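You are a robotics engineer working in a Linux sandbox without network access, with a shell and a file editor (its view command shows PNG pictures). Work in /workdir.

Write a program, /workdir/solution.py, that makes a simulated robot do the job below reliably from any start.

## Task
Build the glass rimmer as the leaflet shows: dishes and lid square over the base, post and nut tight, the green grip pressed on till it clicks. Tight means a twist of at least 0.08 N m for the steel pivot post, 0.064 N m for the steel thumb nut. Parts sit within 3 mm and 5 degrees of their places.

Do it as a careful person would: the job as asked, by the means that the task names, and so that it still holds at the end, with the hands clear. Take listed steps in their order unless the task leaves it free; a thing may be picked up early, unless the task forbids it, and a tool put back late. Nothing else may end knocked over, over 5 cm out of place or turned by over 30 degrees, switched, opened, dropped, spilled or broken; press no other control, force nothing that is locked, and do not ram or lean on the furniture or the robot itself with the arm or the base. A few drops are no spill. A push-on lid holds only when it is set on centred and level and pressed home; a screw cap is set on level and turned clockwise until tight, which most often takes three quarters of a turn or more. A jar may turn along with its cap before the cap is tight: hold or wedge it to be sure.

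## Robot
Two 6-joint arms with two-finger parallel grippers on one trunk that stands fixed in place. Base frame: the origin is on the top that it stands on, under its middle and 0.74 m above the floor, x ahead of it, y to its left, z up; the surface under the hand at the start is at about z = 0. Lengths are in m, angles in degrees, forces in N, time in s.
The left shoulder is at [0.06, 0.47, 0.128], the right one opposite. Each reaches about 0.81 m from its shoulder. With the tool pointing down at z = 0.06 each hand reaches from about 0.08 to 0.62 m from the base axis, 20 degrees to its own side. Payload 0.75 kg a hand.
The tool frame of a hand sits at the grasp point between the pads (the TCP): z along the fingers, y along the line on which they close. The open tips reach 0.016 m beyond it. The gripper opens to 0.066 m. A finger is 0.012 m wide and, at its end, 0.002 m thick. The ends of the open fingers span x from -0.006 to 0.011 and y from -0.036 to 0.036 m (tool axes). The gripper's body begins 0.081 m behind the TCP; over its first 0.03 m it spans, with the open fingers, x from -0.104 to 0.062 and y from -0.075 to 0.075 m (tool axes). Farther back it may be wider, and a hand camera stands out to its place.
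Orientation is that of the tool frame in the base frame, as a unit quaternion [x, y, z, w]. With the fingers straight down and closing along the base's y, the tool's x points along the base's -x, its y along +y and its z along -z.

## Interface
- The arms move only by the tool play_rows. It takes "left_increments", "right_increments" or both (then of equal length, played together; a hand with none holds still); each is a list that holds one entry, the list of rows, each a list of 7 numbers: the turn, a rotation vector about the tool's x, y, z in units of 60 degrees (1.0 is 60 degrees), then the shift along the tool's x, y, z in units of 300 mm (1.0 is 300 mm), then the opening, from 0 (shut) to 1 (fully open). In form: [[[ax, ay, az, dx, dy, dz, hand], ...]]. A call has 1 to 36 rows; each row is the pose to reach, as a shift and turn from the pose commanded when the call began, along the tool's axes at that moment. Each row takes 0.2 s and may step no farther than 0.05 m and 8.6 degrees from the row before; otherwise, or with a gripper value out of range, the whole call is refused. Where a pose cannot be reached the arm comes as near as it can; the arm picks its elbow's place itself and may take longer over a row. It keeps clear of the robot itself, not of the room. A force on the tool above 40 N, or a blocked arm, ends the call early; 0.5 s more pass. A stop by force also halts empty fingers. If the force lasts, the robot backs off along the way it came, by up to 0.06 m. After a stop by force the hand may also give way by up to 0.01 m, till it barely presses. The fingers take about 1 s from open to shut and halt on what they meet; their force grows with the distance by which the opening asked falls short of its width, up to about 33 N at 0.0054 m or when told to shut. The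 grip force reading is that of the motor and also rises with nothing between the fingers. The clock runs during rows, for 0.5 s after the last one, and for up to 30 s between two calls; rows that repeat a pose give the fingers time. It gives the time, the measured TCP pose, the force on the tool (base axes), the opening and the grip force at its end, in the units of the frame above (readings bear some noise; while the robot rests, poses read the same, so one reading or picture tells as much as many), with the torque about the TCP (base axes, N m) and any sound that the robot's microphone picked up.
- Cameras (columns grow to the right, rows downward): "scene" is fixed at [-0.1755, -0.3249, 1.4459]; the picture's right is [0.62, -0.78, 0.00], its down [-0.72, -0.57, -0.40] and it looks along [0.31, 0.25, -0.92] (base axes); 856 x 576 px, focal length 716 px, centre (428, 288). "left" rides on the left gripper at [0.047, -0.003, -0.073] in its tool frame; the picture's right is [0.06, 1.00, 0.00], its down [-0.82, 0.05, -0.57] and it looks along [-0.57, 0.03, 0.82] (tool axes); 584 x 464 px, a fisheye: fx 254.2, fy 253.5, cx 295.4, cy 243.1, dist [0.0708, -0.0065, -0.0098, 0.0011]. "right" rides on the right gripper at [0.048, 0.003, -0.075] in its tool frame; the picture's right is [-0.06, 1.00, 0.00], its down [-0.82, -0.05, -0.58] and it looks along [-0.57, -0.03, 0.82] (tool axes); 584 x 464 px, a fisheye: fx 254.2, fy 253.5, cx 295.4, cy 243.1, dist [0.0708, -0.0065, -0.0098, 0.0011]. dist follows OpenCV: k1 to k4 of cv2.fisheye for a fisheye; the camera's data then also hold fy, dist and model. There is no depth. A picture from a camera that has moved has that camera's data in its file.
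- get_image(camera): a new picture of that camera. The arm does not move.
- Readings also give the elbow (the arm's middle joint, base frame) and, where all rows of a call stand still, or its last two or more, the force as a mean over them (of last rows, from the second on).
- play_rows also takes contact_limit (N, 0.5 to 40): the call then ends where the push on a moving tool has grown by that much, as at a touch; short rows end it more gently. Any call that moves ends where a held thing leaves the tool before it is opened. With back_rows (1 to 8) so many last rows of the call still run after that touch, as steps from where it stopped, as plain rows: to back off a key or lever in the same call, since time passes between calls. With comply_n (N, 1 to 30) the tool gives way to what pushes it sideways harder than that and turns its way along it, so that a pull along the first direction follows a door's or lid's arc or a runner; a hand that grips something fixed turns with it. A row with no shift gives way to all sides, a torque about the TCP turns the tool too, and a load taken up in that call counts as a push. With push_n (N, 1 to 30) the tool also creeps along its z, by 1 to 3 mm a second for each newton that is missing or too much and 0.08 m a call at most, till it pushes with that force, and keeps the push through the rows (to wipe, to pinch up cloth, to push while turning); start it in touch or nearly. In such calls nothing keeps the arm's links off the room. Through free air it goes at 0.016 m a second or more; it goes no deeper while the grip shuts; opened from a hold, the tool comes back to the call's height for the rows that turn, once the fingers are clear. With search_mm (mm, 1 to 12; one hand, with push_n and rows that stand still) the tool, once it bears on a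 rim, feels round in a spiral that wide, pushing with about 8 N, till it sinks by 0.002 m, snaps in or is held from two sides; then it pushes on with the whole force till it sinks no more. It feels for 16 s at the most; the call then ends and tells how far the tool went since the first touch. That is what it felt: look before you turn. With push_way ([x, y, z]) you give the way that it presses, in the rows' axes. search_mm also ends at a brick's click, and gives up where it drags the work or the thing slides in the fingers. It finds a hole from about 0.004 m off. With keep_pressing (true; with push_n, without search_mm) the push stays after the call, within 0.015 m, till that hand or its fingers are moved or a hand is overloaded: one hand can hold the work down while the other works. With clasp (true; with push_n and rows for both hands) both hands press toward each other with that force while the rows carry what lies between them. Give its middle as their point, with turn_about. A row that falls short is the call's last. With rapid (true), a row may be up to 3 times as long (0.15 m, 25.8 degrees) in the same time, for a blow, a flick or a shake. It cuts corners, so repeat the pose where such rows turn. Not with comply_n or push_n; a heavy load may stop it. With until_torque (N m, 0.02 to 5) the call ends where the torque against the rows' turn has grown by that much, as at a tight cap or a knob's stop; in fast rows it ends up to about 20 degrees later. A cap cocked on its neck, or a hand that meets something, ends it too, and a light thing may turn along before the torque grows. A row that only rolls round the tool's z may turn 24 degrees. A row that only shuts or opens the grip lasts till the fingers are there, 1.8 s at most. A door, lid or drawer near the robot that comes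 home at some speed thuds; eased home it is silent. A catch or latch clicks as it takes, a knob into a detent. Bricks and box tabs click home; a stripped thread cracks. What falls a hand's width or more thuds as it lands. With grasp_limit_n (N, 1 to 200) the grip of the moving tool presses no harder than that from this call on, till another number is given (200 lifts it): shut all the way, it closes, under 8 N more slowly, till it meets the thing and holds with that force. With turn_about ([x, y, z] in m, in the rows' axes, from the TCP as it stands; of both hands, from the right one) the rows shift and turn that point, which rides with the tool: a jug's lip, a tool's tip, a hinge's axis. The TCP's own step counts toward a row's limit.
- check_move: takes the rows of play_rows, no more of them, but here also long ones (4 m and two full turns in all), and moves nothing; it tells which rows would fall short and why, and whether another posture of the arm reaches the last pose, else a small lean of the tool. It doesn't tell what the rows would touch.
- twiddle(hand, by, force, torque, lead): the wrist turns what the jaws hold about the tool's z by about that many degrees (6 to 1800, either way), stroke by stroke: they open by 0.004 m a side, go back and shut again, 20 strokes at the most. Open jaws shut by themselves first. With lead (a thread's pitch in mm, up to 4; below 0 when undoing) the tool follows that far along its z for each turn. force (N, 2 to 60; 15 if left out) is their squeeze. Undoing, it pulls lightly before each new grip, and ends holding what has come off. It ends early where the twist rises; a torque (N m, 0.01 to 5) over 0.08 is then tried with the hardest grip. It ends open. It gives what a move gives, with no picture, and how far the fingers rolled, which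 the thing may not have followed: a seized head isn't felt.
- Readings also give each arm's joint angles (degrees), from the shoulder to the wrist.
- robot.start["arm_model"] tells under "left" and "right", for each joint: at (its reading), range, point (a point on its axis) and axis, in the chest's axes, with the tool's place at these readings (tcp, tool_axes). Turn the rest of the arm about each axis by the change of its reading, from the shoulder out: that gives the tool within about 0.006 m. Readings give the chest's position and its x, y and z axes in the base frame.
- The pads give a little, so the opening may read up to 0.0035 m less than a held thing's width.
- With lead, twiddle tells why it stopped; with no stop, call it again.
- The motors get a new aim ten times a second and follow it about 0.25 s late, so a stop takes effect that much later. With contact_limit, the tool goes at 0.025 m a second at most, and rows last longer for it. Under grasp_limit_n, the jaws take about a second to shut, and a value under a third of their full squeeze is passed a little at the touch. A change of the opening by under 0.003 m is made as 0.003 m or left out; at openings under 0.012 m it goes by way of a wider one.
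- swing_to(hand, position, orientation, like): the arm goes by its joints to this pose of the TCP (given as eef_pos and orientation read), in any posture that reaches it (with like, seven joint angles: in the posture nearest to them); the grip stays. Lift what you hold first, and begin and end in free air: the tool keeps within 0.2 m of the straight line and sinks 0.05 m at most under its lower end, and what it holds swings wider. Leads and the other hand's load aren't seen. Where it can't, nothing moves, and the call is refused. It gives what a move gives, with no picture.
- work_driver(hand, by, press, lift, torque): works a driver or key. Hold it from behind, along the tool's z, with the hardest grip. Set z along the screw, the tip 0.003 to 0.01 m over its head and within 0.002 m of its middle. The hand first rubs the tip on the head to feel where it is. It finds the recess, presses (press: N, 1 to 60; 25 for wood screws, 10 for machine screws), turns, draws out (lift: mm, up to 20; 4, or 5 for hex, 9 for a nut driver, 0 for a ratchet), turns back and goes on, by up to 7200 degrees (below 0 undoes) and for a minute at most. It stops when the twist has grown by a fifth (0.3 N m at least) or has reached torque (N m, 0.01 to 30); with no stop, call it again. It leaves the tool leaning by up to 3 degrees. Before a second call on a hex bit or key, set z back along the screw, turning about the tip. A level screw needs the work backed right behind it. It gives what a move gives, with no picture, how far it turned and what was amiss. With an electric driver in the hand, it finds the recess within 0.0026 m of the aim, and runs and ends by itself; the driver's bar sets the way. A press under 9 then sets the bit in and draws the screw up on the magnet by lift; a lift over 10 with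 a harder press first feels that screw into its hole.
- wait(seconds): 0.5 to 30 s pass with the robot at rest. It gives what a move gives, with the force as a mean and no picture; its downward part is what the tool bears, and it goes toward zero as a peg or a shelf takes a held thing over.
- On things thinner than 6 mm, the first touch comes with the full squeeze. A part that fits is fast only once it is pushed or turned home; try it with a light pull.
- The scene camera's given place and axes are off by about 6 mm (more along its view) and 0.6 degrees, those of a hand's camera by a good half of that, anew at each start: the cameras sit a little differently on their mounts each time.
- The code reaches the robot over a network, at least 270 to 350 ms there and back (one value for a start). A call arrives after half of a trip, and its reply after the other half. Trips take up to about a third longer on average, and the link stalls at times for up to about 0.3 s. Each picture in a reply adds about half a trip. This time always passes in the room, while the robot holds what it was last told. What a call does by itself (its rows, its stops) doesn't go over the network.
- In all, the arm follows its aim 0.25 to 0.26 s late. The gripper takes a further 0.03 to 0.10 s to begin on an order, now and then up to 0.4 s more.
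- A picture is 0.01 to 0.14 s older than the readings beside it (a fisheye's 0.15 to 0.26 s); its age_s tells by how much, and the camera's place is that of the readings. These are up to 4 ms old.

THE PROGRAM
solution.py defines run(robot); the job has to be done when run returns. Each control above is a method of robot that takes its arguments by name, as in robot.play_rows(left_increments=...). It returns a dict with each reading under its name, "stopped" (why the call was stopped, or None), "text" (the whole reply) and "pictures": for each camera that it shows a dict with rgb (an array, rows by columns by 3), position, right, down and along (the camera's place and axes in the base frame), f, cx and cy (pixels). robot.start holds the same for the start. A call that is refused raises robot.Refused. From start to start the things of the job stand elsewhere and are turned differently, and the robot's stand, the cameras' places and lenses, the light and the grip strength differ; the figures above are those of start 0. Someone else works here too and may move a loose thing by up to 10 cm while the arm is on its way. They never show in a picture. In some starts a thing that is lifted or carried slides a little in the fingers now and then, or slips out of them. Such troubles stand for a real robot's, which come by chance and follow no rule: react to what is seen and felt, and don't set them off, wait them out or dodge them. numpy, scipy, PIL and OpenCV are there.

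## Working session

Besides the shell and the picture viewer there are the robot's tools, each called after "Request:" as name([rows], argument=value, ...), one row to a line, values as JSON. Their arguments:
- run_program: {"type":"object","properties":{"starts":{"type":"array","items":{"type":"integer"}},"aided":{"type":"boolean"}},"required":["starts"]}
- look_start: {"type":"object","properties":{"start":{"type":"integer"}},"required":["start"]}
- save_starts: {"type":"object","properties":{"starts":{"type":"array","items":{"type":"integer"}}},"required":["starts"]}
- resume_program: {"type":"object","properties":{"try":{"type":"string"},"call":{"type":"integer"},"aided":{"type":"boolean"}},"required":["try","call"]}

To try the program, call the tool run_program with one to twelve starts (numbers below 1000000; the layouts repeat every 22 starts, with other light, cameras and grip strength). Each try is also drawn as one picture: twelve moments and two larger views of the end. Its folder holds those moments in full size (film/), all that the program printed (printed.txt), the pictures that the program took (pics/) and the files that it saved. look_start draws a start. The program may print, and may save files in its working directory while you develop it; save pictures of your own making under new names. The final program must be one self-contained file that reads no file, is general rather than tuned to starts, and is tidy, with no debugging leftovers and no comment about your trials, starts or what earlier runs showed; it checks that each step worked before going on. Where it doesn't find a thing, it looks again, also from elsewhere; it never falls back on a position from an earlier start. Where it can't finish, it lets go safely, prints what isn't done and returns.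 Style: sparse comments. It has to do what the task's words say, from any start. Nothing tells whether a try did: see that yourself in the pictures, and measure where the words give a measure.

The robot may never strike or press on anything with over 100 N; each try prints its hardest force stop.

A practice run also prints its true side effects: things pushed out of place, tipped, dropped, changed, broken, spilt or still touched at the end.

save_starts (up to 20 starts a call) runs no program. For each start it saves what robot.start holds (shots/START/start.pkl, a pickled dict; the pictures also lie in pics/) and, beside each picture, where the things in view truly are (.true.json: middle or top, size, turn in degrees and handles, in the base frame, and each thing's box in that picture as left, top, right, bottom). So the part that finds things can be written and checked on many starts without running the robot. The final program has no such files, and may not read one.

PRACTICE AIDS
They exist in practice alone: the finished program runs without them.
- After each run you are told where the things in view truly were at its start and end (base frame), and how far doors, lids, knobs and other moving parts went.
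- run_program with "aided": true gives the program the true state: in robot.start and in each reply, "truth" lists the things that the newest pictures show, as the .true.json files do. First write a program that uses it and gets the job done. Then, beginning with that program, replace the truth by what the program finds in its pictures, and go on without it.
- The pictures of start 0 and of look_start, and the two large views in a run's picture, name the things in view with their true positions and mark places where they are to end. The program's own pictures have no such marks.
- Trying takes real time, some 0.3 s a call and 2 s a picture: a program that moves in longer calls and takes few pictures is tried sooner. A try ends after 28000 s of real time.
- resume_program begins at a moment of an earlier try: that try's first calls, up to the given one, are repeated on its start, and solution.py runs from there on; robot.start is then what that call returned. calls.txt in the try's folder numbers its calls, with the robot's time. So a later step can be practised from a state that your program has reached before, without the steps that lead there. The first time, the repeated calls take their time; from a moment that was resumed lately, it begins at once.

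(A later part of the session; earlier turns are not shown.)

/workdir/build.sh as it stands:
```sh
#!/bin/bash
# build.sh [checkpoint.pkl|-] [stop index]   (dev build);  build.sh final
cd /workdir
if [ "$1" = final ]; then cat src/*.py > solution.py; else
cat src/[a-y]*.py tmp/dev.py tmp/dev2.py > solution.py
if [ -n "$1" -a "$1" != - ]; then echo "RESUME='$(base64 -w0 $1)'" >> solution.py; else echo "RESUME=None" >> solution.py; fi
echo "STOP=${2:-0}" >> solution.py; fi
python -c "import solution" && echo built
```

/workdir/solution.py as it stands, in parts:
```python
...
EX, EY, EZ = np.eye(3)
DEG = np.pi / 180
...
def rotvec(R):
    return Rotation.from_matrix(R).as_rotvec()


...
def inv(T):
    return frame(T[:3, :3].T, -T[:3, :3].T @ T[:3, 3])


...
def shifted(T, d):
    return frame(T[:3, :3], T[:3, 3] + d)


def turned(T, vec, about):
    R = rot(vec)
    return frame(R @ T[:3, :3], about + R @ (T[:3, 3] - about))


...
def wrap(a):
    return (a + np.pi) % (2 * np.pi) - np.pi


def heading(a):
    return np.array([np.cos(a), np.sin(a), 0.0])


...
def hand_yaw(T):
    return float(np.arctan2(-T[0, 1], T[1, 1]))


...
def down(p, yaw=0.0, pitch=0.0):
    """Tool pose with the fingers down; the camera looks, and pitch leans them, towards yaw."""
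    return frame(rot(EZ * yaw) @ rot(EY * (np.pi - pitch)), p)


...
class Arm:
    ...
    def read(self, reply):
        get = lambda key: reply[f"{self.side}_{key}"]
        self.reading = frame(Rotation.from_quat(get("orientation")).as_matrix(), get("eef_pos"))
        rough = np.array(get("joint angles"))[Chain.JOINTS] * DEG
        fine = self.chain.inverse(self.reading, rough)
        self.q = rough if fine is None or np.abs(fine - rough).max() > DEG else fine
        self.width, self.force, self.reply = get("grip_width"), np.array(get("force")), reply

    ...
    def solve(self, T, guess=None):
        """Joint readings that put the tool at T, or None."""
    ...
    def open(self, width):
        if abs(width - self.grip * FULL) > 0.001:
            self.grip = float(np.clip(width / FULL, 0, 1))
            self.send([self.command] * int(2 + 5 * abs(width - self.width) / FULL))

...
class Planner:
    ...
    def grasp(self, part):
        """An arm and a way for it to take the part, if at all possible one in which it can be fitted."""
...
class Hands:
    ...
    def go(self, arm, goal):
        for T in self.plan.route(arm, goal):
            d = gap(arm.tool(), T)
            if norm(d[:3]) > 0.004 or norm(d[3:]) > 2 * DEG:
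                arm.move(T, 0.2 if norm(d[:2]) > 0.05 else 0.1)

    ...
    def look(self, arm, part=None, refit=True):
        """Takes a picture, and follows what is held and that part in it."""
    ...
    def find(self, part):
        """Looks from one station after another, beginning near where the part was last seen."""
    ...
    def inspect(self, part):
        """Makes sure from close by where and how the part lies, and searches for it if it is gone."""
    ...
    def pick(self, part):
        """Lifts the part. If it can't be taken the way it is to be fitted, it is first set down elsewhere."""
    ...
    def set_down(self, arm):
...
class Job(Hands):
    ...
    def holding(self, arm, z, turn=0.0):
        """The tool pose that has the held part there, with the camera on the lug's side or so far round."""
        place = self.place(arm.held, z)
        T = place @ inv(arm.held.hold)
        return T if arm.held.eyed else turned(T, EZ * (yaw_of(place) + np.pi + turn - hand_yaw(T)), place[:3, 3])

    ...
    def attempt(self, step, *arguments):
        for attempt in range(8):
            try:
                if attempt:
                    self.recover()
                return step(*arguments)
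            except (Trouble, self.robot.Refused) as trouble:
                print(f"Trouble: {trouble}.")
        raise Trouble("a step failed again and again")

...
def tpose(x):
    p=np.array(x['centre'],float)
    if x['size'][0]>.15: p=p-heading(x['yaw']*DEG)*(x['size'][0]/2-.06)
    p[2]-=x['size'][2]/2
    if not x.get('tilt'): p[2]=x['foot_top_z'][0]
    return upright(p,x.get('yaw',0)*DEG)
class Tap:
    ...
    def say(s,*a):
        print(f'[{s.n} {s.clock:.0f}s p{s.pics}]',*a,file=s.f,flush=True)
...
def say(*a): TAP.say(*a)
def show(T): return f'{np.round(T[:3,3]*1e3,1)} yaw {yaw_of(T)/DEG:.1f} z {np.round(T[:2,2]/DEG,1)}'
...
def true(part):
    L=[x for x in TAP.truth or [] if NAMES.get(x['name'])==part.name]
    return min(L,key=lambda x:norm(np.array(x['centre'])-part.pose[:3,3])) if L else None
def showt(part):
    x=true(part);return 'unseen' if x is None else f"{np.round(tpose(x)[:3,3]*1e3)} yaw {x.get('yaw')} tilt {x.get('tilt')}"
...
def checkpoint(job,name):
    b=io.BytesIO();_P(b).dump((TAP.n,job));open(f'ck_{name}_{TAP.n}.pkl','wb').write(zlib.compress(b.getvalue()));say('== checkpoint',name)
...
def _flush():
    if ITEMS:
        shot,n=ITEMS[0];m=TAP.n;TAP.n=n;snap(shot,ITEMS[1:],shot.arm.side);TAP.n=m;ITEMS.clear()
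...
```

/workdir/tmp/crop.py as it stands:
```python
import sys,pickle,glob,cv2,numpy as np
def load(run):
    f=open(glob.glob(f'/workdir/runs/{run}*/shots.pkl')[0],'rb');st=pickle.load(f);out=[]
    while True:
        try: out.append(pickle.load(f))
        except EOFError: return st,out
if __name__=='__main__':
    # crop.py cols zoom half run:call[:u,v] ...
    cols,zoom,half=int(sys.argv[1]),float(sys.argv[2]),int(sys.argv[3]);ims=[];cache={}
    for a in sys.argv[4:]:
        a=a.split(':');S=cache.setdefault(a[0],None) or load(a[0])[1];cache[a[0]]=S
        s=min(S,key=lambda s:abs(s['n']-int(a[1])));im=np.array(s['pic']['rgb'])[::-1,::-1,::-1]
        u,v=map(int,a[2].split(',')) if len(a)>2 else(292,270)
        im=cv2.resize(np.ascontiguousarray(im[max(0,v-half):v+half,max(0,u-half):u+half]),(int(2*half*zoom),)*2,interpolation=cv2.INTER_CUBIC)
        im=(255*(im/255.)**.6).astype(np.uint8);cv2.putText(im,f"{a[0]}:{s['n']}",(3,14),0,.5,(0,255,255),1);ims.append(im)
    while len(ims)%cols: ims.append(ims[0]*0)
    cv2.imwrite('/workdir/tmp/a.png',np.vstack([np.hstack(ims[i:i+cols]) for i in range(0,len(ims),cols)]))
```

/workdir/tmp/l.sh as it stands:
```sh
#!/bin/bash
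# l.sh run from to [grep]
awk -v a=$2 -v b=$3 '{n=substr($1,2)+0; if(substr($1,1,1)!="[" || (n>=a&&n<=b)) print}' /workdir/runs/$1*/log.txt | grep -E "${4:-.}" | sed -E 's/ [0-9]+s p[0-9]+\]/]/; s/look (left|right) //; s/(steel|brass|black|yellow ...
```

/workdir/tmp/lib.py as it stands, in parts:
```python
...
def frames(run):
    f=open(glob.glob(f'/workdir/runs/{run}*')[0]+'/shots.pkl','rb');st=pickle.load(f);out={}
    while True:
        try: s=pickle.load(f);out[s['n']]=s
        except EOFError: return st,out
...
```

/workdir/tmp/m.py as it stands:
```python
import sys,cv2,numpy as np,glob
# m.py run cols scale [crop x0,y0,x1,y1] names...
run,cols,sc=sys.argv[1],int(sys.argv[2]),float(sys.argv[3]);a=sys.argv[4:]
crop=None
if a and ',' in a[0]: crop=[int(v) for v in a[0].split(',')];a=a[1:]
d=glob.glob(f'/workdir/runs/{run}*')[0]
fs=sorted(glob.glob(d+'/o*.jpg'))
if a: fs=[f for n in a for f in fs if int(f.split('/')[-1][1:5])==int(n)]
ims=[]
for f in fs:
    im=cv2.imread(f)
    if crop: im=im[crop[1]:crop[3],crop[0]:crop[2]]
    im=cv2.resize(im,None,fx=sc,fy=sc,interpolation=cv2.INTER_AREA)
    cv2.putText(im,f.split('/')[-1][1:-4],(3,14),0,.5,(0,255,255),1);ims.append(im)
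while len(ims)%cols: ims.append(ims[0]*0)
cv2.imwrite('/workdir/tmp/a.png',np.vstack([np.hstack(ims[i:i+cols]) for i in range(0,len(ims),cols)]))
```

```bash
cd /workdir && for s in 14 18 21; do echo == $s; W=150 tmp/l.sh 035_start$s 0 5000 'rolls|FIX (post|nut)|FIX steel' | tail -22; done; W=150 tmp/l.sh 035_start21 474 560 'FIX'
```

```text
== 14
[121] FIX post [-0.9 -0.5 2.1] TRUE [189 0 13.] yaw -69.0 0 base [270 -5 0.] yaw 176.0 0
[138] rolls *12 *14 *7 *9 *13 *8 *8 *5 *12 *10 *4 *8 *5
[149] rolls 9 8 6 11 11 13
[167] rolls 10 12 12 15 *12 *16 *12 *13 *10 *9 *12 *11 *8 12
[189] rolls 16 *9 *9 *10 *9 *13 *8 *9 *8 *11 11 11 12 10
[199] rolls 13 6 11 13 14 8
[219] rolls 12 16 *10 *11 *12 *11 *11 *12 *16 *13 *14 13 10 13
[244] rolls 14 23 *18 *26 *27 *23 *19 *25 *27 *20 *26
[244] FIX post [0 0 0.8] TRUE [188 -6 8.] yaw -66.0 0 base [269 -9 0.] yaw 178.0 0
[622] FIX nut [1.3 -0.2 0 ] TRUE [189 -6 108.] yaw 105.0 0 base [270 -11 0.] yaw 176.0 0
[639] rolls *8 *9 *6 *8 *12 *7 *8 *9 *9 *10 *8 *7 *10
[654] rolls 7 5 9 13 11 9
[670] rolls 11 11 8 8 7 8
[684] rolls 7 9 10 12 5 10
[700] rolls 7 7 7 13 8 11
[719] rolls 7 10 10 7 9 11
[732] rolls 10 12 11 12 2 10
[746] rolls 11 11 9 9 12 8
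[760] rolls 6 6 10 4 8 11
[780] rolls 22 *3 *17 *28 *25 *17 *16 *13 *29 *36
[780] FIX nut [-0.1 0.6 -1.4] TRUE [177 15 101.] yaw 92.0 0 base [255 -10 0.] yaw 163.0 0
== 18
[149] rolls 10 13 6 11 11 11
[161] rolls 9 11 7 11 11 8
[181] rolls 10 7 9 12 11 12
[205] rolls 12 8 10 12 8 16 *13 *11 *11 *12 *14 *12 *12 *15 *11
[219] rolls 13 14 14 11 15 7
[236] rolls 24 *18 *21 *30 *24 *18 *19 *25 *25 *20
[236] FIX post [-0 0 1.5] TRUE [188 -5 8.] yaw 42.0 0 base [269 -1 0.] yaw -177.0 0
[600] FIX nut [1.3 -0.1 0 ] TRUE [188 -5 108.] yaw 17.0 0 base [269 -2 0.] yaw -178.0 0
[617] rolls *13 *16 *10 *18 *15 *16 *12 *14 *12 *11 *15 *13 *14
[628] rolls 17 10 9 9 11 11
[644] rolls 12 12 13 12 15 11
[658] rolls 10 9 10 13 11 12
[675] rolls 7 12 13 13 12 14
[694] rolls 10 8 13 15 12 14
[711] rolls 11 9 14 10 17 12
[739] rolls 11 8 13 11 14 13
[750] rolls 15 15 13 10 15 17
[774] rolls 20 *20 *7 *10 *34 *26 *22 *13 *20
[774] FIX nut [1 -1.4 0 ] TRUE [181 0 101.] yaw 11.0 0 base [263 -5 0.] yaw 176.0 0
[791] rolls *13 *8 *14 *13 *16 *14 *13 *11 *17 *11 *13 *16 *12
[813] rolls 17 29 *21 *24 *20 *26 *27 *28 *24 *19 *24
[813] FIX nut [0.3 -0.1 -1.5] TRUE [180 4 101.] yaw 6.0 0 base [260 -7 0.] yaw 172.0 0
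== 21
[106] FIX post [-1.4 -0.1 1.6] TRUE [191 -1 13.] yaw 170.0 0 base [273 -2 0.] yaw 179.0 0
[123] rolls *14 *13 *11 *10 *16 *12 *8 *12 *10 *10 *12 *8 *10
[147] rolls 17 15 17 12 14 19 *18 *20 *13 *14 *16 *20 *14 *11 *16
[165] rolls 16 17 17 12 18 *17 *17 *14 *13 *12 *14 *15 *14 *16
[184] rolls 20 *12 *17 *15 *16 *19 *18 *17 *17 *17 11 14 16 17
[195] rolls 16 15 14 12 13 12
[212] rolls 13 14 13 16 15 13
[229] rolls 20 *21 *28 *30 *28 *26 *23 *30 *25 *20
[229] FIX post [0 0 0.9] TRUE [191 -5 8.] yaw 155.0 0 base [272 -4 0.] yaw -180.0 0
[581] FIX nut [0.6 -0.1 0 ] TRUE [191 -4 108.] yaw 108.0 0 base [274 -5 0.] yaw 180.0 0
[598] rolls *7 *7 *8 *9 *8 *5 *6 *7 *8 *11 *5 *8 *7
[616] rolls 7 11 9 10 13 10
[629] rolls 11 7 13 11 11 12
[646] rolls 12 13 12 10 7 9
[669] rolls 8 12 11 13 10 14 *10 *12 *14 *14 *13 *9 *8 *11 *12
[686] rolls 13 9 9 10 8 10
[703] rolls 8 10 10 9 12 11
[728] rolls 10 8 10 9 7 14 *4 *12 *8 *14 *6 *14 *12 *10 *13
[749] rolls 11 8 9 10 17 *21 *21 *25 *22 *13 *24 *27 *12 *17
[749] FIX nut [0.1 0.3 -0.9] TRUE [178 11 101.] yaw 39.0 0 base [259 -5 0.] yaw 169.0 0
[512] FIX spacer [-0.4 0 1.2] TRUE [192 -4 80.] yaw -48.0 0 base [274 -5 0.] yaw 180.0 0
[551] FIX lid [0.1 0.1 1.2] skew -0.0 TRUE [274 -5 92.] yaw 180.0 0 base [274 -5 0.] yaw 180.0 0
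```

```bash
cd /workdir
cat > tmp/x7.py <<'E'
def main(robot,J):
    if not J:
        J=Job(robot);J.attempt(J.prepare)
    for p in J.parts[1:]:
        if p.done: continue
        def trial():
            J.find(p);x=true(p)
            try: direct=J.plan.grasp(p)[1].direct
            except Trouble: direct=False
            if x and x['tilt']<3 and direct and tpose(x)[2,3]>.005: return
            checkpoint(J,p.kind);say('FIT',p.name,showt(p))
            J.inspect(p);arm=J.pick(p)
            J.go(arm,turned(shifted(J.holding(arm,.12),(0.05,.1*arm.sign,0)),EZ*0,EZ));J.look(arm);say('PICKED',p.name,show(p.pose),showt(p))
            J.set_down(arm);J.inspect(p)
        try: J.attempt(trial)
        except Trouble: pass
        p.done=True
    J.attempt(J.recover);_flush()
E
./build.sh - && cat tmp/x7.py >> solution.py && sed -i 's/for attempt in range(8):\n            try/X/' solution.py && python - <<'E'
s=open('/workdir/solution.py').read();a="for attempt in range(8):\n            try";assert a in s
open('/workdir/solution.py','w').write(s.replace(a,a.replace('8','3')))
E
```

```text
built
```

Request:
run_program(starts=[4,9,10,16], aided=true)

```text
start 4: the program ran to its end; ended at 417 s after 171 calls; force stops 0; side effects: none; picture: runs/036_start4/film.png
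truly, at the start (base frame, m): black rimmer base middle [0.227, 0.005, 0.013], turned -7.0 degrees; yellow sponge ring middle [0.404, -0.458, 0.018], turned -2.0 degrees; white salt dish middle [0.231, -0.275, 0.02], turned 148.0 degrees; brass spacer middle [0.287, 0.313, 0.015], turned 121.0 degrees; pink sugar dish middle [0.408, 0.387, 0.02], turned -86.0 degrees; brass spacer middle [0.288, 0.204, 0.015], turned -43.0 degrees; red spice dish middle [0.227, 0.444, 0.02], turned -136.0 degrees; brass spacer middle [0.182, 0.196, 0.013], turned 59.0 degrees; black rimmer lid middle [0.457, -0.272, 0.022], turned -29.0 degrees; steel pivot post middle [0.293, -0.448, 0.062], turned -178.0 degrees; steel thumb nut middle [0.401, 0.227, 0.018], turned -41.0 degrees; green lid grip middle [0.518, -0.441, 0.01], turned 141.0 degrees; left rimmer board middle [0.334, 0.325, 0.005], turned -86.0 degrees; rimmer leaflet middle [0.616, 0.383, 0.133], turned -90.0 degrees; right rimmer board middle [0.33, -0.352, 0.011], turned -88.0 degrees
truly, at the end (base frame, m): black rimmer base middle [0.227, 0.005, 0.013], turned -7.0 degrees; yellow sponge ring middle [0.404, -0.458, 0.018], turned -2.0 degrees; white salt dish middle [0.231, -0.275, 0.02], turned 148.0 degrees; brass spacer middle [0.289, 0.305, 0.015], turned 122.0 degrees; pink sugar dish middle [0.408, 0.381, 0.02], turned -85.0 degrees; brass spacer middle [0.291, 0.196, 0.015], turned -42.0 degrees; red spice dish middle [0.396, 0.117, 0.016], turned 121.0 degrees; brass spacer middle [0.404, 0.0, 0.006], turned 136.0 degrees; black rimmer lid middle [0.457, -0.272, 0.022], turned -29.0 degrees; steel pivot post middle [0.293, -0.448, 0.062], turned -178.0 degrees; steel thumb nut middle [0.404, 0.221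, 0.018], turned -40.0 degrees; green lid grip middle [0.518, -0.441, 0.01], turned 141.0 degrees; right rimmer board middle [0.33, -0.352, 0.011], turned -88.0 degrees; left rimmer board middle [0.335, 0.318, 0.005], turned -85.0 degrees; rimmer leaflet middle [0.616, 0.383, 0.133], turned -90.0 degrees; yellow glass cloth middle [0.124, -0.73, 0.028], its own corners [[0.155, -0.822, 0.008], [0.029, -0.761, 0.011], [0.025, -0.785, 0.007], [0.212, -0.728, 0.007]], 29% lying open
Trouble: the left arm stopped: stopped in row 6 (left hand): the held thing left the tool; the commanded pose is now the measured one.
Trouble: the red dish is no longer in the fingers.
EXC error("OpenCV(4.12.0) /io/opencv/modules/imgproc/src/imgwarp.cpp:1703: error: (-215:Assertion failed) !_map1.empty() in function 'remap'\n")

start 9: the program ran to its end; ended at 29 s after 14 calls; force stops 0; side effects: none; picture: runs/036_start9/film.png
truly, at the start (base frame, m): black rimmer base middle [0.315, 0.041, 0.013], turned -100.0 degrees; yellow sponge ring middle [0.472, -0.456, 0.018], turned 0.0 degrees; white salt dish middle [0.203, -0.315, 0.02], turned 102.0 degrees; brass spacer middle [0.318, 0.286, 0.015], turned 113.0 degrees; pink sugar dish middle [0.426, 0.403, 0.02], turned -90.0 degrees; brass spacer middle [0.314, 0.21, 0.015], turned -103.0 degrees; red spice dish middle [0.27, 0.404, 0.02], turned -90.0 degrees; brass spacer middle [0.189, 0.191, 0.011], turned 170.0 degrees; black rimmer lid middle [0.515, -0.26, 0.021], turned -127.0 degrees; steel pivot post middle [0.306, -0.442, 0.062], turned 179.0 degrees; steel thumb nut middle [0.403, 0.26, 0.018], turned -152.0 degrees; green lid grip middle [0.384, -0.449, 0.019], turned -89.0 degrees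; left rimmer board middle [0.348, 0.347, 0.005], turned -90.0 degrees; right rimmer board middle [0.347, -0.348, 0.011], turned -91.0 degrees; rimmer leaflet middle [0.616, 0.383, 0.133], turned -90.0 degrees
truly, at the end (base frame, m): black rimmer base middle [0.315, 0.041, 0.013], turned -100.0 degrees; yellow sponge ring middle [0.472, -0.456, 0.018], turned 0.0 degrees; white salt dish middle [0.203, -0.315, 0.02], turned 102.0 degrees; brass spacer middle [0.318, 0.286, 0.015], turned 113.0 degrees; pink sugar dish middle [0.426, 0.403, 0.02], turned -90.0 degrees; brass spacer middle [0.314, 0.21, 0.015], turned -103.0 degrees; red spice dish middle [0.27, 0.404, 0.02], turned -90.0 degrees; brass spacer middle [0.189, 0.191, 0.011], turned 170.0 degrees; black rimmer lid middle [0.515, -0.26, 0.021], turned -127.0 degrees; steel pivot post middle [0.306, -0.442, 0.062], turned 179.0 degrees; steel thumb nut middle [0.403, 0.26, 0.018], turned -152.0 degrees; green lid grip middle [0.384, -0.449, 0.019], turned -89.0 degrees; left rimmer board middle [0.348, 0.347, 0.005], turned -90.0 degrees; rimmer leaflet middle [0.616, 0.383, 0.133], turned -90.0 degrees; right rimmer board middle [0.347, -0.348, 0.011], turned -91.0 degrees
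Trouble: the right arm can't reach [0.3 0.1 0.1].
Trouble: the right arm can't reach [0.3 0.1 0.1].
Trouble: the right arm can't reach [0.3 0.1 0.1].
EXC Trouble('a step failed again and again')

start 10: the program ran to its end; ended at 305 s after 103 calls; force stops 0; side effects: none; picture: runs/036_start10/film.png
truly, at the start (base frame, m): black rimmer base middle [0.285, -0.008, 0.013], turned -63.0 degrees; yellow sponge ring middle [0.508, -0.421, 0.018], turned 109.0 degrees; white salt dish middle [0.105, -0.265, 0.011], turned 94.0 degrees; brass spacer middle [0.291, 0.186, 0.015], turned 142.0 degrees; pink sugar dish middle [0.418, 0.382, 0.02], turned 81.0 degrees; brass spacer middle [0.297, 0.264, 0.015], turned -119.0 degrees; red spice dish middle [0.27, 0.385, 0.02], turned -90.0 degrees; brass spacer middle [0.238, 0.233, 0.015], turned 180.0 degrees; black rimmer lid middle [0.469, -0.224, 0.022], turned 112.0 degrees; steel pivot post middle [0.323, -0.422, 0.062], turned -179.0 degrees; steel thumb nut middle [0.383, 0.221, 0.018], turned 108.0 degrees; green lid grip middle [0.185, -0.453, 0.014], turned -89.0 degrees; right rimmer board middle [0.361, -0.327, 0.011], turned -89.0 degrees; left rimmer board middle [0.348, 0.328, 0.005], turned -90.0 degrees; rimmer leaflet middle [0.616, 0.383, 0.133], turned -90.0 degrees
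truly, at the end (base frame, m): black rimmer base middle [0.285, -0.008, 0.013], turned -63.0 degrees; yellow sponge ring middle [0.508, -0.421, 0.018], turned 109.0 degrees; white salt dish middle [0.431, -0.013, 0.011], turned -119.0 degrees; brass spacer middle [0.291, 0.186, 0.015], turned 142.0 degrees; pink sugar dish middle [0.418, 0.382, 0.02], turned 81.0 degrees; brass spacer middle [0.297, 0.264, 0.015], turned -119.0 degrees; red spice dish middle [0.27, 0.385, 0.02], turned -90.0 degrees; brass spacer middle [0.238, 0.233, 0.015], turned 180.0 degrees; black rimmer lid middle [0.469, -0.224, 0.022], turned 112.0 degrees; steel pivot post middle [0.323, -0.422, 0.062], turned -179.0 degrees; steel thumb nut middle [0.383, 0.221, 0.018], turned 108.0 degrees; green lid grip middle [0.185, -0.453, 0.014], turned -89.0 degrees; left rimmer board middle [0.348, 0.328, 0.005], turned -90.0 degrees; right rimmer board middle [0.361, -0.327, 0.011], turned -89.0 degrees; rimmer leaflet middle [0.616, 0.383, 0.133], turned -90.0 degrees
Trouble: the right arm doesn't get to [ 0.2 -0.4  0.1].
Trouble: no way to take the green grip.
Trouble: no way to take the green grip.

start 16: the program ran to its end; ended at 174 s after 50 calls; force stops 0; side effects: none; picture: runs/036_start16/film.png
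truly, at the start (base frame, m): black rimmer base middle [0.212, -0.027, 0.013], turned -49.0 degrees; yellow sponge ring middle [0.487, -0.441, 0.018], turned 103.0 degrees; white salt dish middle [0.22, -0.286, 0.02], turned -159.0 degrees; brass spacer middle [0.319, 0.244, 0.015], turned -57.0 degrees; pink sugar dish middle [0.426, 0.385, 0.02], turned -90.0 degrees; brass spacer middle [0.327, 0.199, 0.015], turned 89.0 degrees; red spice dish middle [0.27, 0.385, 0.02], turned -90.0 degrees; brass spacer middle [0.253, 0.216, 0.015], turned -143.0 degrees; black rimmer lid middle [0.427, -0.279, 0.022], turned -86.0 degrees; steel pivot post middle [0.322, -0.45, 0.062], turned -176.0 degrees; steel thumb nut middle [0.185, 0.208, 0.013], turned -80.0 degrees; green lid grip middle [0.369, -0.468, 0.019], turned 97.0 degrees; left rimmer board middle [0.348, 0.328, 0.005], turned -90.0 degrees; right rimmer board middle [0.355, -0.352, 0.011], turned -86.0 degrees; rimmer leaflet middle [0.616, 0.383, 0.133], turned -90.0 degrees
truly, at the end (base frame, m): black rimmer base middle [0.212, -0.027, 0.013], turned -49.0 degrees; yellow sponge ring middle [0.487, -0.441, 0.018], turned 103.0 degrees; white salt dish middle [0.22, -0.286, 0.02], turned -159.0 degrees; brass spacer middle [0.319, 0.244, 0.015], turned -57.0 degrees; pink sugar dish middle [0.426, 0.385, 0.02], turned -90.0 degrees; brass spacer middle [0.327, 0.199, 0.015], turned 89.0 degrees; red spice dish middle [0.27, 0.385, 0.02], turned -90.0 degrees; brass spacer middle [0.253, 0.216, 0.015], turned -143.0 degrees; black rimmer lid middle [0.427, -0.279, 0.022], turned -86.0 degrees; steel pivot post middle [0.322, -0.45, 0.062], turned -176.0 degrees; steel thumb nut middle [0.185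, 0.208, 0.013], turned -80.0 degrees; green lid grip middle [0.369, -0.468, 0.019], turned 97.0 degrees; left rimmer board middle [0.348, 0.328, 0.005], turned -90.0 degrees; rimmer leaflet middle [0.616, 0.383, 0.133], turned -90.0 degrees; right rimmer board middle [0.355, -0.352, 0.011], turned -86.0 degrees
EXC error("OpenCV(4.12.0) /io/opencv/modules/imgproc/src/imgwarp.cpp:1703: error: (-215:Assertion failed) !_map1.empty() in function 'remap'\n")
```

```bash
cd /workdir; for r in runs/036*; do echo $r; W=170 tmp/l.sh ${r#runs/} 38 5000 'TROUBLE|BUILT|FIT|LOST|PICKED|NOTE|Error|  >|TAKE|SET|held|width'; done
```

```text
runs/036_start10
[38] NOTE pink dish 0.48 [413 365 13.] err [-2.3 0.5 4 ] yaw -81.2
[45] LOST [] [array([-0.1, -0.2, -1 , 0.2, 1.7, -0.6]), array([0.3, -0.5, -0.3, -0.9, 0.2, -0.7])]
[45] FIT white dish [106 -283 0.] yaw 94.0 0
[49] NOTE white dish 0.75 [105 -284 2.] err [-1.2 -1.2 2 ] yaw -0.6
[49] TAKE right white dish direct yaw -87 lean 1 [80 -1 136 2 45 167.]
[59] width 0.0282 22.8
[60] held white dish 0.69/0.68 s0.49 d [-0.2 0.3 -0.1][-0.1 -0.1 -0.2]err [-0.3 -1.8 1.7] yaw -0.5
[62] held white dish 0.69/0.68 s0.49 d [-0 -0.1 0.1][-0.1 -0 0 ]err [-0.4 -1.9 2.9] yaw -0.3
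[67] held white dish 0.62/0.62 s0.49 d [0.2 0.2 0.1][-0.1 0.4 -0.2]err [0.2 0.3 3 ] yaw 0.3
[67] PICKED white dish [323 -90.6 118 ] yaw -62.7 z [0.5 0.2] [323 -91 115.] yaw -63.0 1
[67] SET DOWN white dish
[70] held white dish 0.66/0.66 s0.48 d [0.1 0.4 0.2][0 0.1 -0.2]err [-0.3 -0.3 2.9] yaw 0.5
[78] NOTE white dish 0.74 [439 2 2.] err [-0.5 -0.4 1.5] yaw 0.4
[78] FIT grip [185 -453 4.] yaw -89.0 88
[81] > play_rows {} right hand out of reach, approached as far as the arm can: row 5 (row 5: the arm would meet the robot's body; short by 0.005 m and 0.0 rees)
[82] > play_rows {} right hand out of reach, approached as far as the arm can: row 2 (row 2: the arm would meet the robot's body; short by 0.01 m and 1.0 rees)
[83] > play_rows {} right hand out of reach, approached as far as the arm can: row 1 (row 1: the arm would meet the robot's body; short by 0.005 m and 1.0 rees)
[83] TROUBLE the right arm doesn't get to [0.2 -0.4 0.1] ['attempt', 'trial', 'inspect', 'close_up', 'travel', 'go', 'move']
[85] FIT grip [185 -453 4.] yaw -89.0 88
[86] > play_rows {} right hand out of reach, approached as far as the arm can: row 11 (row 11: the arm would meet the robot's body; short by 0.004 m and 1.0 rees)
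[87] > play_rows {} right hand out of reach, approached as far as the arm can: row 2 (row 2: the arm would meet the robot's body; short by 0.004 m and 1.0 rees)
[91] NOTE grip 0.56 [193 -450 11.] err [-1.5 2.5 -0.3] 77/88
[91] TROUBLE no way to take the grip ['_run_module_as_main', '_run_code', 'attempt', 'trial', 'pick', 'grasp', 'cheapest']
[94] TROUBLE no way to take the grip ['_run_module_as_main', '_run_code', 'attempt', 'trial', 'grasp', 'cheapest']
[94] FIT grip [185 -453 4.] yaw -89.0 88
[95] > play_rows {} right hand out of reach, approached as far as the arm can: row 11 (row 11: the arm would meet the robot's body; short by 0.006 m and 1.0 rees)
[96] > play_rows {} right hand out of reach, approached as far as the arm can: row 2 (row 2: the arm would meet the robot's body; short by 0.005 m and 1.0 rees)
[100] NOTE grip 0.55 [194 -450 13.] err [-0.8 2.6 0.9] 78/88
[100] TROUBLE no way to take the grip ['_run_module_as_main', '_run_code', 'attempt', 'trial', 'pick', 'grasp', 'cheapest']
[100] TROUBLE a step failed again and again ['_run_module_as_main', '_run_code', 'attempt']
runs/036_start16
[39] NOTE red dish 0.65 [270 403 6.] err [-0.2 0 -3.1] yaw -0.3 2/0
[39] NOTE pink dish 0.68 [426 403 8.] err [-0.3 0.4 -1.2] yaw 0.2
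[46] LOST [] [array([1.1, 0.3, -0.5, -2.7, 0.2, -0.3]), array([0.2, 0.4, -0.2, -0.3, 0.1, 2.8])]
[46] FIT nut [185 208 4.] yaw -80.0 49
runs/036_start4
[39] NOTE pink dish 0.59 [402 402 9.] err [-5 -2.6 -0.1] yaw -0.2
[43] NOTE red dish 0.53 [235 456 10.] err [-4.9 -0.4 1.4] yaw -0.2
[46] LOST [] [array([-0.1, -0.2, -0.2, 0.7, 1.1, 5.5]), array([-1.3, -0.2, -0.7, 2.5, 3.7, 3.3])]
[46] FIT spacer [182 196 7.] yaw 59.0 40
[51] NOTE spacer 0.66 [182 196 7.] err [-3.5 -0.6 -0.6] 32/40
[51] TAKE left spacer direct yaw 6 lean 12 [74 2 131 -17 45 86.]
[67] width 0.0242 32.5
[68] held spacer 0.60/0.58 s0.88 d [-0.9 0.1 0.5][0.1 0 0.1]err [-1.7 -0.7 0.8] 32/32
[70] held spacer 0.58/0.59 s0.88 d [0 -0 0.][0.1 -0.2 0.1]err [-2.2 -1 -0.1] 32/32
[74] held spacer 0.67/0.68 s0.88 d [-0.4 0.1 0.4][0 -0.1 0 ]err [-3.2 -1.3 -0.1]
[74] PICKED spacer [332.8 95.7 116.9] yaw 172.7 z [0.4 -0.4] [336 97 117.] yaw -143.0 1
[74] SET DOWN spacer
[78] held spacer 0.63/0.62 s0.88 d [-0.1 -0 0.3][-0.1 0.1 -0.1]err [-3.6 -1.1 -0.5]
[88] NOTE spacer 0.55 [401 -4 3.] err [-3.3 -3.8 3.3]
[88] FIT red dish [239 448 9.] yaw -135.0 0
[93] NOTE red dish 0.60 [237 447 10.] err [-2.2 -0.9 1.1] yaw 0.3
[93] TAKE left red dish STAGE yaw -90 lean 0 [6 -9 141 -0 48 -89.]
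[103] width 0.0013 33.6
[104] held red dish 0.51/0.52 s0.56 d [-0.3 0.6 -1 ][0.4 -0.6 -0.1]err [-3.3 -1.1 0.2] yaw 0.4
[106] held red dish 0.52/0.52 s0.57 d [-0.4 0.4 0.8][-0.5 0.3 -0.2]err [-2.6 -1.6 0.6] yaw -0.2
[106] SET DOWN red dish
[110] held red dish 0.55/0.56 s0.59 d [-0.1 0.1 0.3][-0.4 -0.4 0.3]err [-4.2 -1.1 1.2] yaw -0.8
[119] NOTE red dish 0.54 [442 104 4.] err [-5.3 0 -1.4] yaw -0.1 5/4
[119] TAKE left red dish direct yaw -44 lean 5 [46 29 88 -4 66 -3.]
[127] width 0.0282 32.8
[128] held red dish 0.50/0.50 s0.49 d [0.1 0.5 -0.4][0.2 -0.1 -0.3]err [-3.7 -0.6 -0.9] yaw -0.1 4/4
[130] held red dish 0.52/0.52 s0.49 d [-0.3 -0.5 -0.6][0 -0.6 0.3]err [-4.8 -0.7 -2 ] yaw -0.5 5/4
[131] > play_rows {} stopped in row 6 (left hand): the held thing left the tool; the coanded pose is now the measured one
[131] TROUBLE the left arm stopped: stopped in row 6 (left hand): the held thing left the tool; the coanded pose is now the measured one ['attempt', 'trial', 'go', 'move'
[131] SET DOWN red dish
[134] TROUBLE the red dish is no longer in the fingers ['_run_module_as_main', '_run_code', 'attempt', 'recover', 'set_down', 'look', 'lose']
[140] NOTE red dish 0.53 [432 116 6.] err [-3.6 0 0 ] yaw -0.8 4/4
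[140] FIT red dish [435 116 6.] yaw 138.0 4
[143] NOTE red dish 0.57 [432 116 6.] err [-2.9 -0.5 -0.5] yaw -0.6 4/4
[143] TAKE left red dish direct yaw -43 lean 4 [45 26 93 -4 64 -2.]
[152] width 0.0282 33.3
[153] held red dish 0.50/0.51 s0.49 d [0.3 1.2 -0.1][0 -0.1 -0.7]err [-2.5 -0.2 -0.6] yaw 0.2 4/4
[155] held red dish 0.52/0.52 s0.49 d [-0.1 0 -0 ][0 -0.2 -0.1]err [-3.3 -0.7 -1 ] yaw 0.1 5/5
[158] held red dish 0.59/0.59 s0.49 d [-0 -0.7 0.7][0.2 0.5 0.5]err [-4.4 0.5 0.7] yaw -0.5
[158] PICKED red dish [253.8 109 117.7] yaw -8.5 z [-0.8 -0.5] [258 109 117.] yaw -8.0 1
[158] SET DOWN red dish
[161] held red dish 0.50/0.51 s0.49 d [0.3 1 3.9][-0.2 2.7 -0.6]err [-3.8 -1.6 0.1] yaw -0.5 2/2
[168] NOTE red dish 0.53 [402 101 4.] err [-3.4 -0.2 -0.6] yaw 0.5 4/4
[168] TROUBLE no way to take the nut ['_run_module_as_main', '_run_code', 'attempt', 'trial', 'grasp', 'cheapest']
[168] FIT nut [404 221 9.] yaw -40.0 0
runs/036_start9
```

```bash
cd /workdir && grep -A30 Traceback runs/036_start16/log.txt | grep -E 'File' | sed -E 's/.*line ([0-9]+), in/\1/' | tr '\n' ' '; echo; W=170 tmp/l.sh 036_start4 51 68;  sed -E 's/dq .*F/F/' runs/036_start4/poses.txt | awk '$1>=126 && $1<=134'; python - <<'E'
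exec(open('/workdir/tmp/lib.py').read())
st,F=frames('036_start4');last=None
for n,s in F.items():
    t=[x for x in s['truth'] or [] if 'left rimmer' in x['name']]
    if t and t[0]['centre']!=last: print(n,t[0]['centre'],t[0]['size']);last=t[0]['centre']
E
python tmp/m.py 036_start4 4 0.33 0,0,1168,800 66 68 102 104 126 128 130 134
```

```text
1923 run 2038 main 1846 attempt 2035 trial 1933 g 1344 inspect 1368 close_up 969 recognise 959 credible 401 closure 392 edge_support 391 <lambda> 
[51] NOTE spacer 0.66 [182 196 7.] err [-3.5 -0.6 -0.6] 32/40
[51] TAKE left spacer direct yaw 6 lean 12 [74 2 131 -17 45 86.]
[54] see spacer 0.64 s1.00 d [0.4 -0.9 0.4] err [-3.1 -1.3 -0.2] 32/40 
[56] see spacer 0.63 s1.00 d [0 -0.1 0.1] err [-3 -1.3 -0.1] 31/40 
[65] settle False 8 [0.8 -0.6 1.7][0 -0.5 -0.5]
[66] see spacer 0.63 s1.00 d [0.5 -0.2 0.3] err [-2.6 -1.5 0.2] 32/39 
[67] width 0.0242 32.5
[68] held spacer 0.60/0.58 s0.88 d [-0.9 0.1 0.5][0.1 0 0.1]err [-1.7 -0.7 0.8] 32/32
 File "solution.py", line 1923, in run
 main(TAP,job)
 ~~~~^^^^^^^^^
 File "solution.py", line 2038, in main
 try: J.attempt(trial)
 ~~~~~~~~~^^^^^^^
 File "solution.py", line 1846, in attempt
 return step(*arguments)
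 File "solution.py", line 2035, in trial
 J.inspect(p);arm=J.pick(p)
 ~~~~~~~~~^^^
 File "solution.py", line 1933, in g
 r=f(s,*a,**k)
 File "solution.py", line 1344, in inspect
 shot, fits = self.close_up(arm, T, part)
 ~~~~~~~~~~~~~^^^^^^^^^^^^^^
 File "solution.py", line 1368, in close_up
 fits = recognise(shot, part, spot, ground, self.blockers(part), True)
 File "solution.py", line 969, in recognise
 return sorted(filter(credible, fits), key=lambda f: -f.worth)
 File "solution.py", line 959, in credible
 closed = not part.small or closure(shot, part.shape, fit.pose, blockers) > (0.17 if part.kind == "post" else 0.24)
 ~~~~~~~^^^^^^^^^^^^^^^^^^^^^^^^^^^^^^^^^^^^^^
 File "solution.py", line 401, in closure
 return float((weight @ edge_support(shot, uv[keep], normal[keep], 1) / (weight.sum(1) + 1e-9)).min())
 ~~~~~~~~~~~~^^^^^^^^^^^^^^^^^^^^^^^^^^^^^^^^^
 File "solution.py", line 392, in edge_support
 strength = np.maximum(step(normal) - 1.5 * step(normal[..., ::-1] * (1, -1)), 0)
 ~~~~^^^^^^^^
 File "solution.py", line 391, in <lambda>
 step = lambda d: np.linalg.norm(sample(image, uv + d * sigma) - sample(image, uv - d * sigma), axis=-1)
 ~~~~~~^^^^^^^^^^^^^^^^^^^^^^^
 File "solution.py", line 214, in sample
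 out = cv2.remap(image, padded.reshape(-1, 1024, 2), None, cv2.INTER_LINEAR, borderMode=cv2.BORDER_REPLICATE)
cv2.error: OpenCV(4.12.0) /io/opencv/modules/imgproc/src/imgwarp.cpp:1703: error: (-215:Assertion failed) !_map1.empty() in function 'remap'
127 l 4 [384.4 158.1  26.5] z [-2.  4.] cmd [-0.3  2.  -3.7] F [-0.6 -0.9  4. ] w 0.0282
129 l 8 [379.9 162.4  48.5] z [-3.   4.7] cmd [ 4.3 -2.7 12.6] F [-0.4 -0.2 -6.6] w 0.0282
132 l 5 [359.7 166.6  83.7] z [ 0.  -0.2] cmd [-3.3  0.6  4.6] F [ 8.1 -8.2 -1.1] w 0.0
133 l 6 [361.9 172.4  44.4] z [0.3 0.9] cmd [-1.8  4.3 -5.3] F [ 1.1 -2.   3. ] w 0.0
5 [0.334, 0.325, 0.005] [0.3, 0.31, 0.009]
66 [0.334, 0.324, 0.005] [0.3, 0.31, 0.009]
68 [0.335, 0.318, 0.005] [0.3, 0.31, 0.009]
```

View /workdir/tmp/a.png

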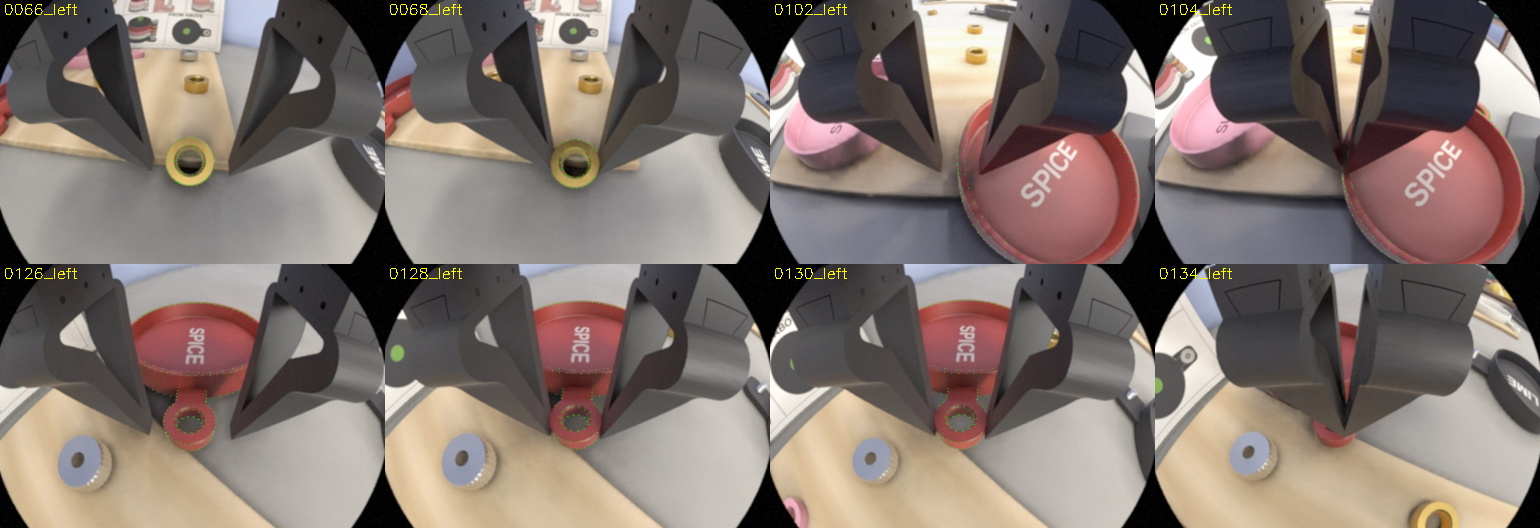

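```bash
cd /workdir && python tmp/m.py 036_start10 2 0.55 0,0,1168,928 88 91; sed -E 's/dq .*F/F/' runs/036_start10/poses.txt | awk '$1>=79 && $1<=91'; grep -h check_move -r tmp/*.py | head -3
```

```text
79 r 7 [418.9 -32.7 154.8] z [ 9.7 16.8] cmd [-0.9  3.  14.7] F [ 0.4  0.4 -4.7] w 0.066
80 r 20 [ 188.4 -441.3  153.9] z [ -8.8 -15.8] cmd [-1.6 -1.3  0.9] F [5.5 1.4 2.7] w 0.066
81 r 8 [ 189.  -438.9  104.8] z [ -8.7 -15.9] cmd [ -0.2  -4.7 -30.8] F [ 1.8 -1.6  4.2] w 0.066
82 r 5 [ 189.1 -438.7  103.6] z [ -8.7 -16.1] cmd [ -0.3  -5.  -29.6] F [-0.1  1.9  3.3] w 0.066
83 r 5 [ 189.  -438.8  103.5] z [ -8.7 -16.1] cmd [ -0.2  -4.9 -29.5] F [0.1 1.1 2.9] w 0.066
84 r 15 [ 317.6 -302.7  204.7] z [-1.3 -0.5] cmd [1.8 5.5 7.4] F [-6.6 -5.4 -5.2] w 0.066
85 r 3 [ 322.1 -299.9  207.8] z [ 0.2 -0.1] cmd [ 0.7  4.7 12.4] F [ 1.  -0.8 -4.9] w 0.066
86 r 12 [ 202.1 -454.3   80.9] z [-16.3   8.6] cmd [-5.3 -3.5 -3. ] F [6.7 1.2 0.8] w 0.066
87 r 4 [ 201.9 -454.3   80.8] z [-16.3   8.7] cmd [-10.1  -4.6  -6.3] F [ 6.4 -1.4 -0.6] w 0.066
89 r 36 [ 198.2 -453.6  130. ] z [ 0.4 -1. ] cmd [-9.1 -3.7 -5.9] F [ 2.9 -0.7  2. ] w 0.066
90 r 5 [ 199.8 -453.7  130.7] z [ 1.5 -0.4] cmd [-8.7 -5.  -5.2] F [1.9 2.7 0.4] w 0.066
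            s.n+=name!='check_move';s.clock=r.get('clock',s.clock);s.pics+=name=='get_image'
```

View /workdir/tmp/a.png

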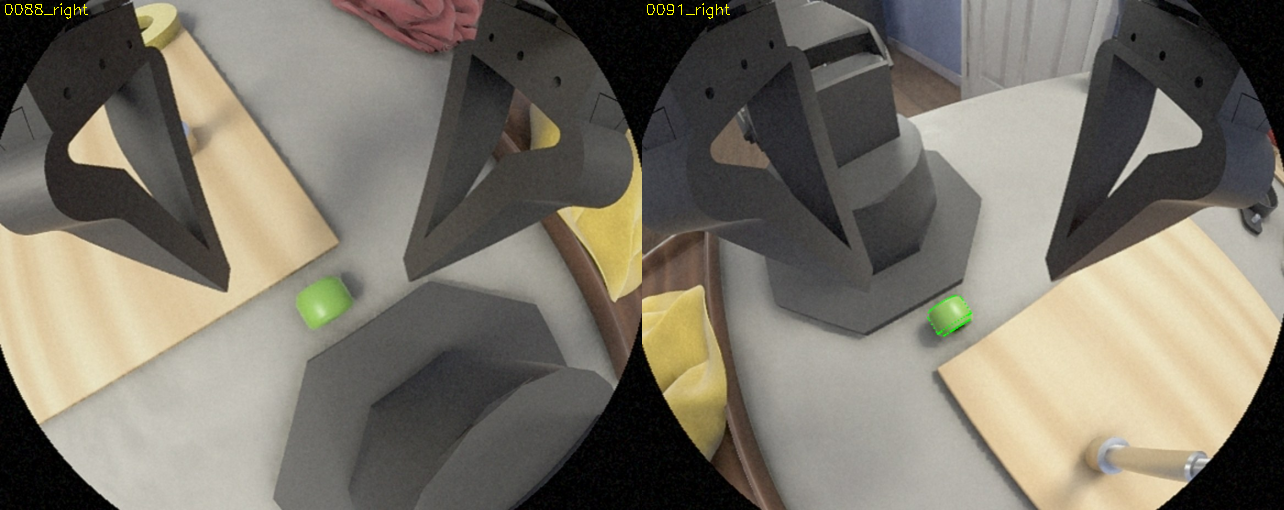

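```bash
cd /workdir && cat > tmp/x8.py <<'E'
def main(robot,J):
    J=Job(robot);arm=J.arms[1];rng=np.random.default_rng(0);out=[];O=inv(arm.reading);S=arm.chain.points[0]*(1,1,0)
    while len(out)<500:
        a=rng.uniform(-20,80)*DEG;p=S+heading(a)*rng.uniform(.09,.24)+EZ*rng.uniform(.005,.16)
        T=down(p,rng.uniform(-np.pi,np.pi),rng.uniform(-45,45)*DEG);q=arm.solve(T)
        if q is None or abs(q[5])>150*DEG: continue
        U=shifted(T,heading(a)*.12+EZ*.03);V=down(U[:3,3],a+wrap(hand_yaw(T)-a)/2)
        rows=[[float(v) for v in (*rotvec(D[:3,:3])/DEG/60,*D[:3,3]/.3,1)] for D in (O@V,O@U,O@T)]
        try: r=robot.r.check_move(right_increments=[rows])['text']
        except robot.Refused as e: r='REF '+str(e)
        out.append((T,q,r))
    pickle.dump(out,open('probe.pkl','wb'))
E
./build.sh - && cat tmp/x8.py >> solution.py
```

```text
built
```

Request:
run_program(starts=[10], aided=true)

```text
start 10: the program ran to its end; ended at 197 s after 500 calls; force stops 0; side effects: none; picture: runs/037_start10/film.png
truly, at the start (base frame, m): black rimmer base middle [0.285, -0.008, 0.013], turned -63.0 degrees; yellow sponge ring middle [0.508, -0.421, 0.018], turned 109.0 degrees; white salt dish middle [0.105, -0.265, 0.011], turned 94.0 degrees; brass spacer middle [0.291, 0.186, 0.015], turned 142.0 degrees; pink sugar dish middle [0.418, 0.382, 0.02], turned 81.0 degrees; brass spacer middle [0.297, 0.264, 0.015], turned -119.0 degrees; red spice dish middle [0.27, 0.385, 0.02], turned -90.0 degrees; brass spacer middle [0.238, 0.233, 0.015], turned 180.0 degrees; black rimmer lid middle [0.469, -0.224, 0.022], turned 112.0 degrees; steel pivot post middle [0.323, -0.422, 0.062], turned -179.0 degrees; steel thumb nut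 middle [0.383, 0.221, 0.018], turned 108.0 degrees; green lid grip middle [0.185, -0.453, 0.014], turned -89.0 degrees; right rimmer board middle [0.361, -0.327, 0.011], turned -89.0 degrees; left rimmer board middle [0.348, 0.328, 0.005], turned -90.0 degrees; rimmer leaflet middle [0.616, 0.383, 0.133], turned -90.0 degrees
truly, at the end (base frame, m): black rimmer base middle [0.285, -0.008, 0.013], turned -63.0 degrees; yellow sponge ring middle [0.508, -0.421, 0.018], turned 109.0 degrees; white salt dish middle [0.105, -0.265, 0.011], turned 94.0 degrees; brass spacer middle [0.291, 0.186, 0.015], turned 142.0 degrees; pink sugar dish middle [0.418, 0.382, 0.02], turned 81.0 degrees; brass spacer middle [0.297, 0.264, 0.015], turned -119.0 degrees; red spice dish middle [0.27, 0.385, 0.02], turned -90.0 degrees; brass spacer middle [0.238, 0.233, 0.015], turned 180.0 degrees; black rimmer lid middle [0.469, -0.224, 0.022], turned 112.0 degrees; steel pivot post middle [0.323, -0.422, 0.062], turned -179.0 degrees; steel thumb nut middle [0.383, 0.221, 0.018], turned 108.0 degrees; green lid grip middle [0.185, -0.453, 0.014], turned -89.0 degrees; right rimmer board middle [0.361, -0.327, 0.011], turned -89.0 degrees; left rimmer board middle [0.348, 0.328, 0.005], turned -90.0 degrees; rimmer leaflet middle [0.616, 0.383, 0.133], turned -90.0 degrees
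```

```bash
cd /workdir && python - <<'E'
import pickle,re,collections
o=pickle.load(open('runs/037_start10/probe.pkl','rb'))
c=collections.Counter(re.sub(r'(?<!row )-?\b\d+\.?\d*','N',r)[:210] for T,q,r in o)
for k,v in c.most_common(7): print(v,k)
E
```

```text
323 every row is in reach
88 right hand would fall short: row 3 (row 3: the arm would meet the robot's body; short by N m and N degrees; no clear posture reaches the last pose from here)
67 right hand would fall short: row 3 (row 3: the arm would meet the robot's body; short by N m and N degrees; no clear posture reaches the last pose from here; it does with the tool turned by [N, N, N] degrees ab
15 right hand would fall short: row 2, N (row 2: joint N at its end (N is at the shoulder); short by N m and N degrees; another posture of the arm reaches the last pose)
4 right hand would fall short: row 2, N (row 2: joint N at its end (N is at the shoulder); short by N m and N degrees; no clear posture reaches the last pose from here; it does with the tool turned by [N, N, N] d
3 right hand would fall short: row 2, N (row 2: joint N at its end (N is at the shoulder); short by N m and N degrees; no clear posture reaches the last pose from here)
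```

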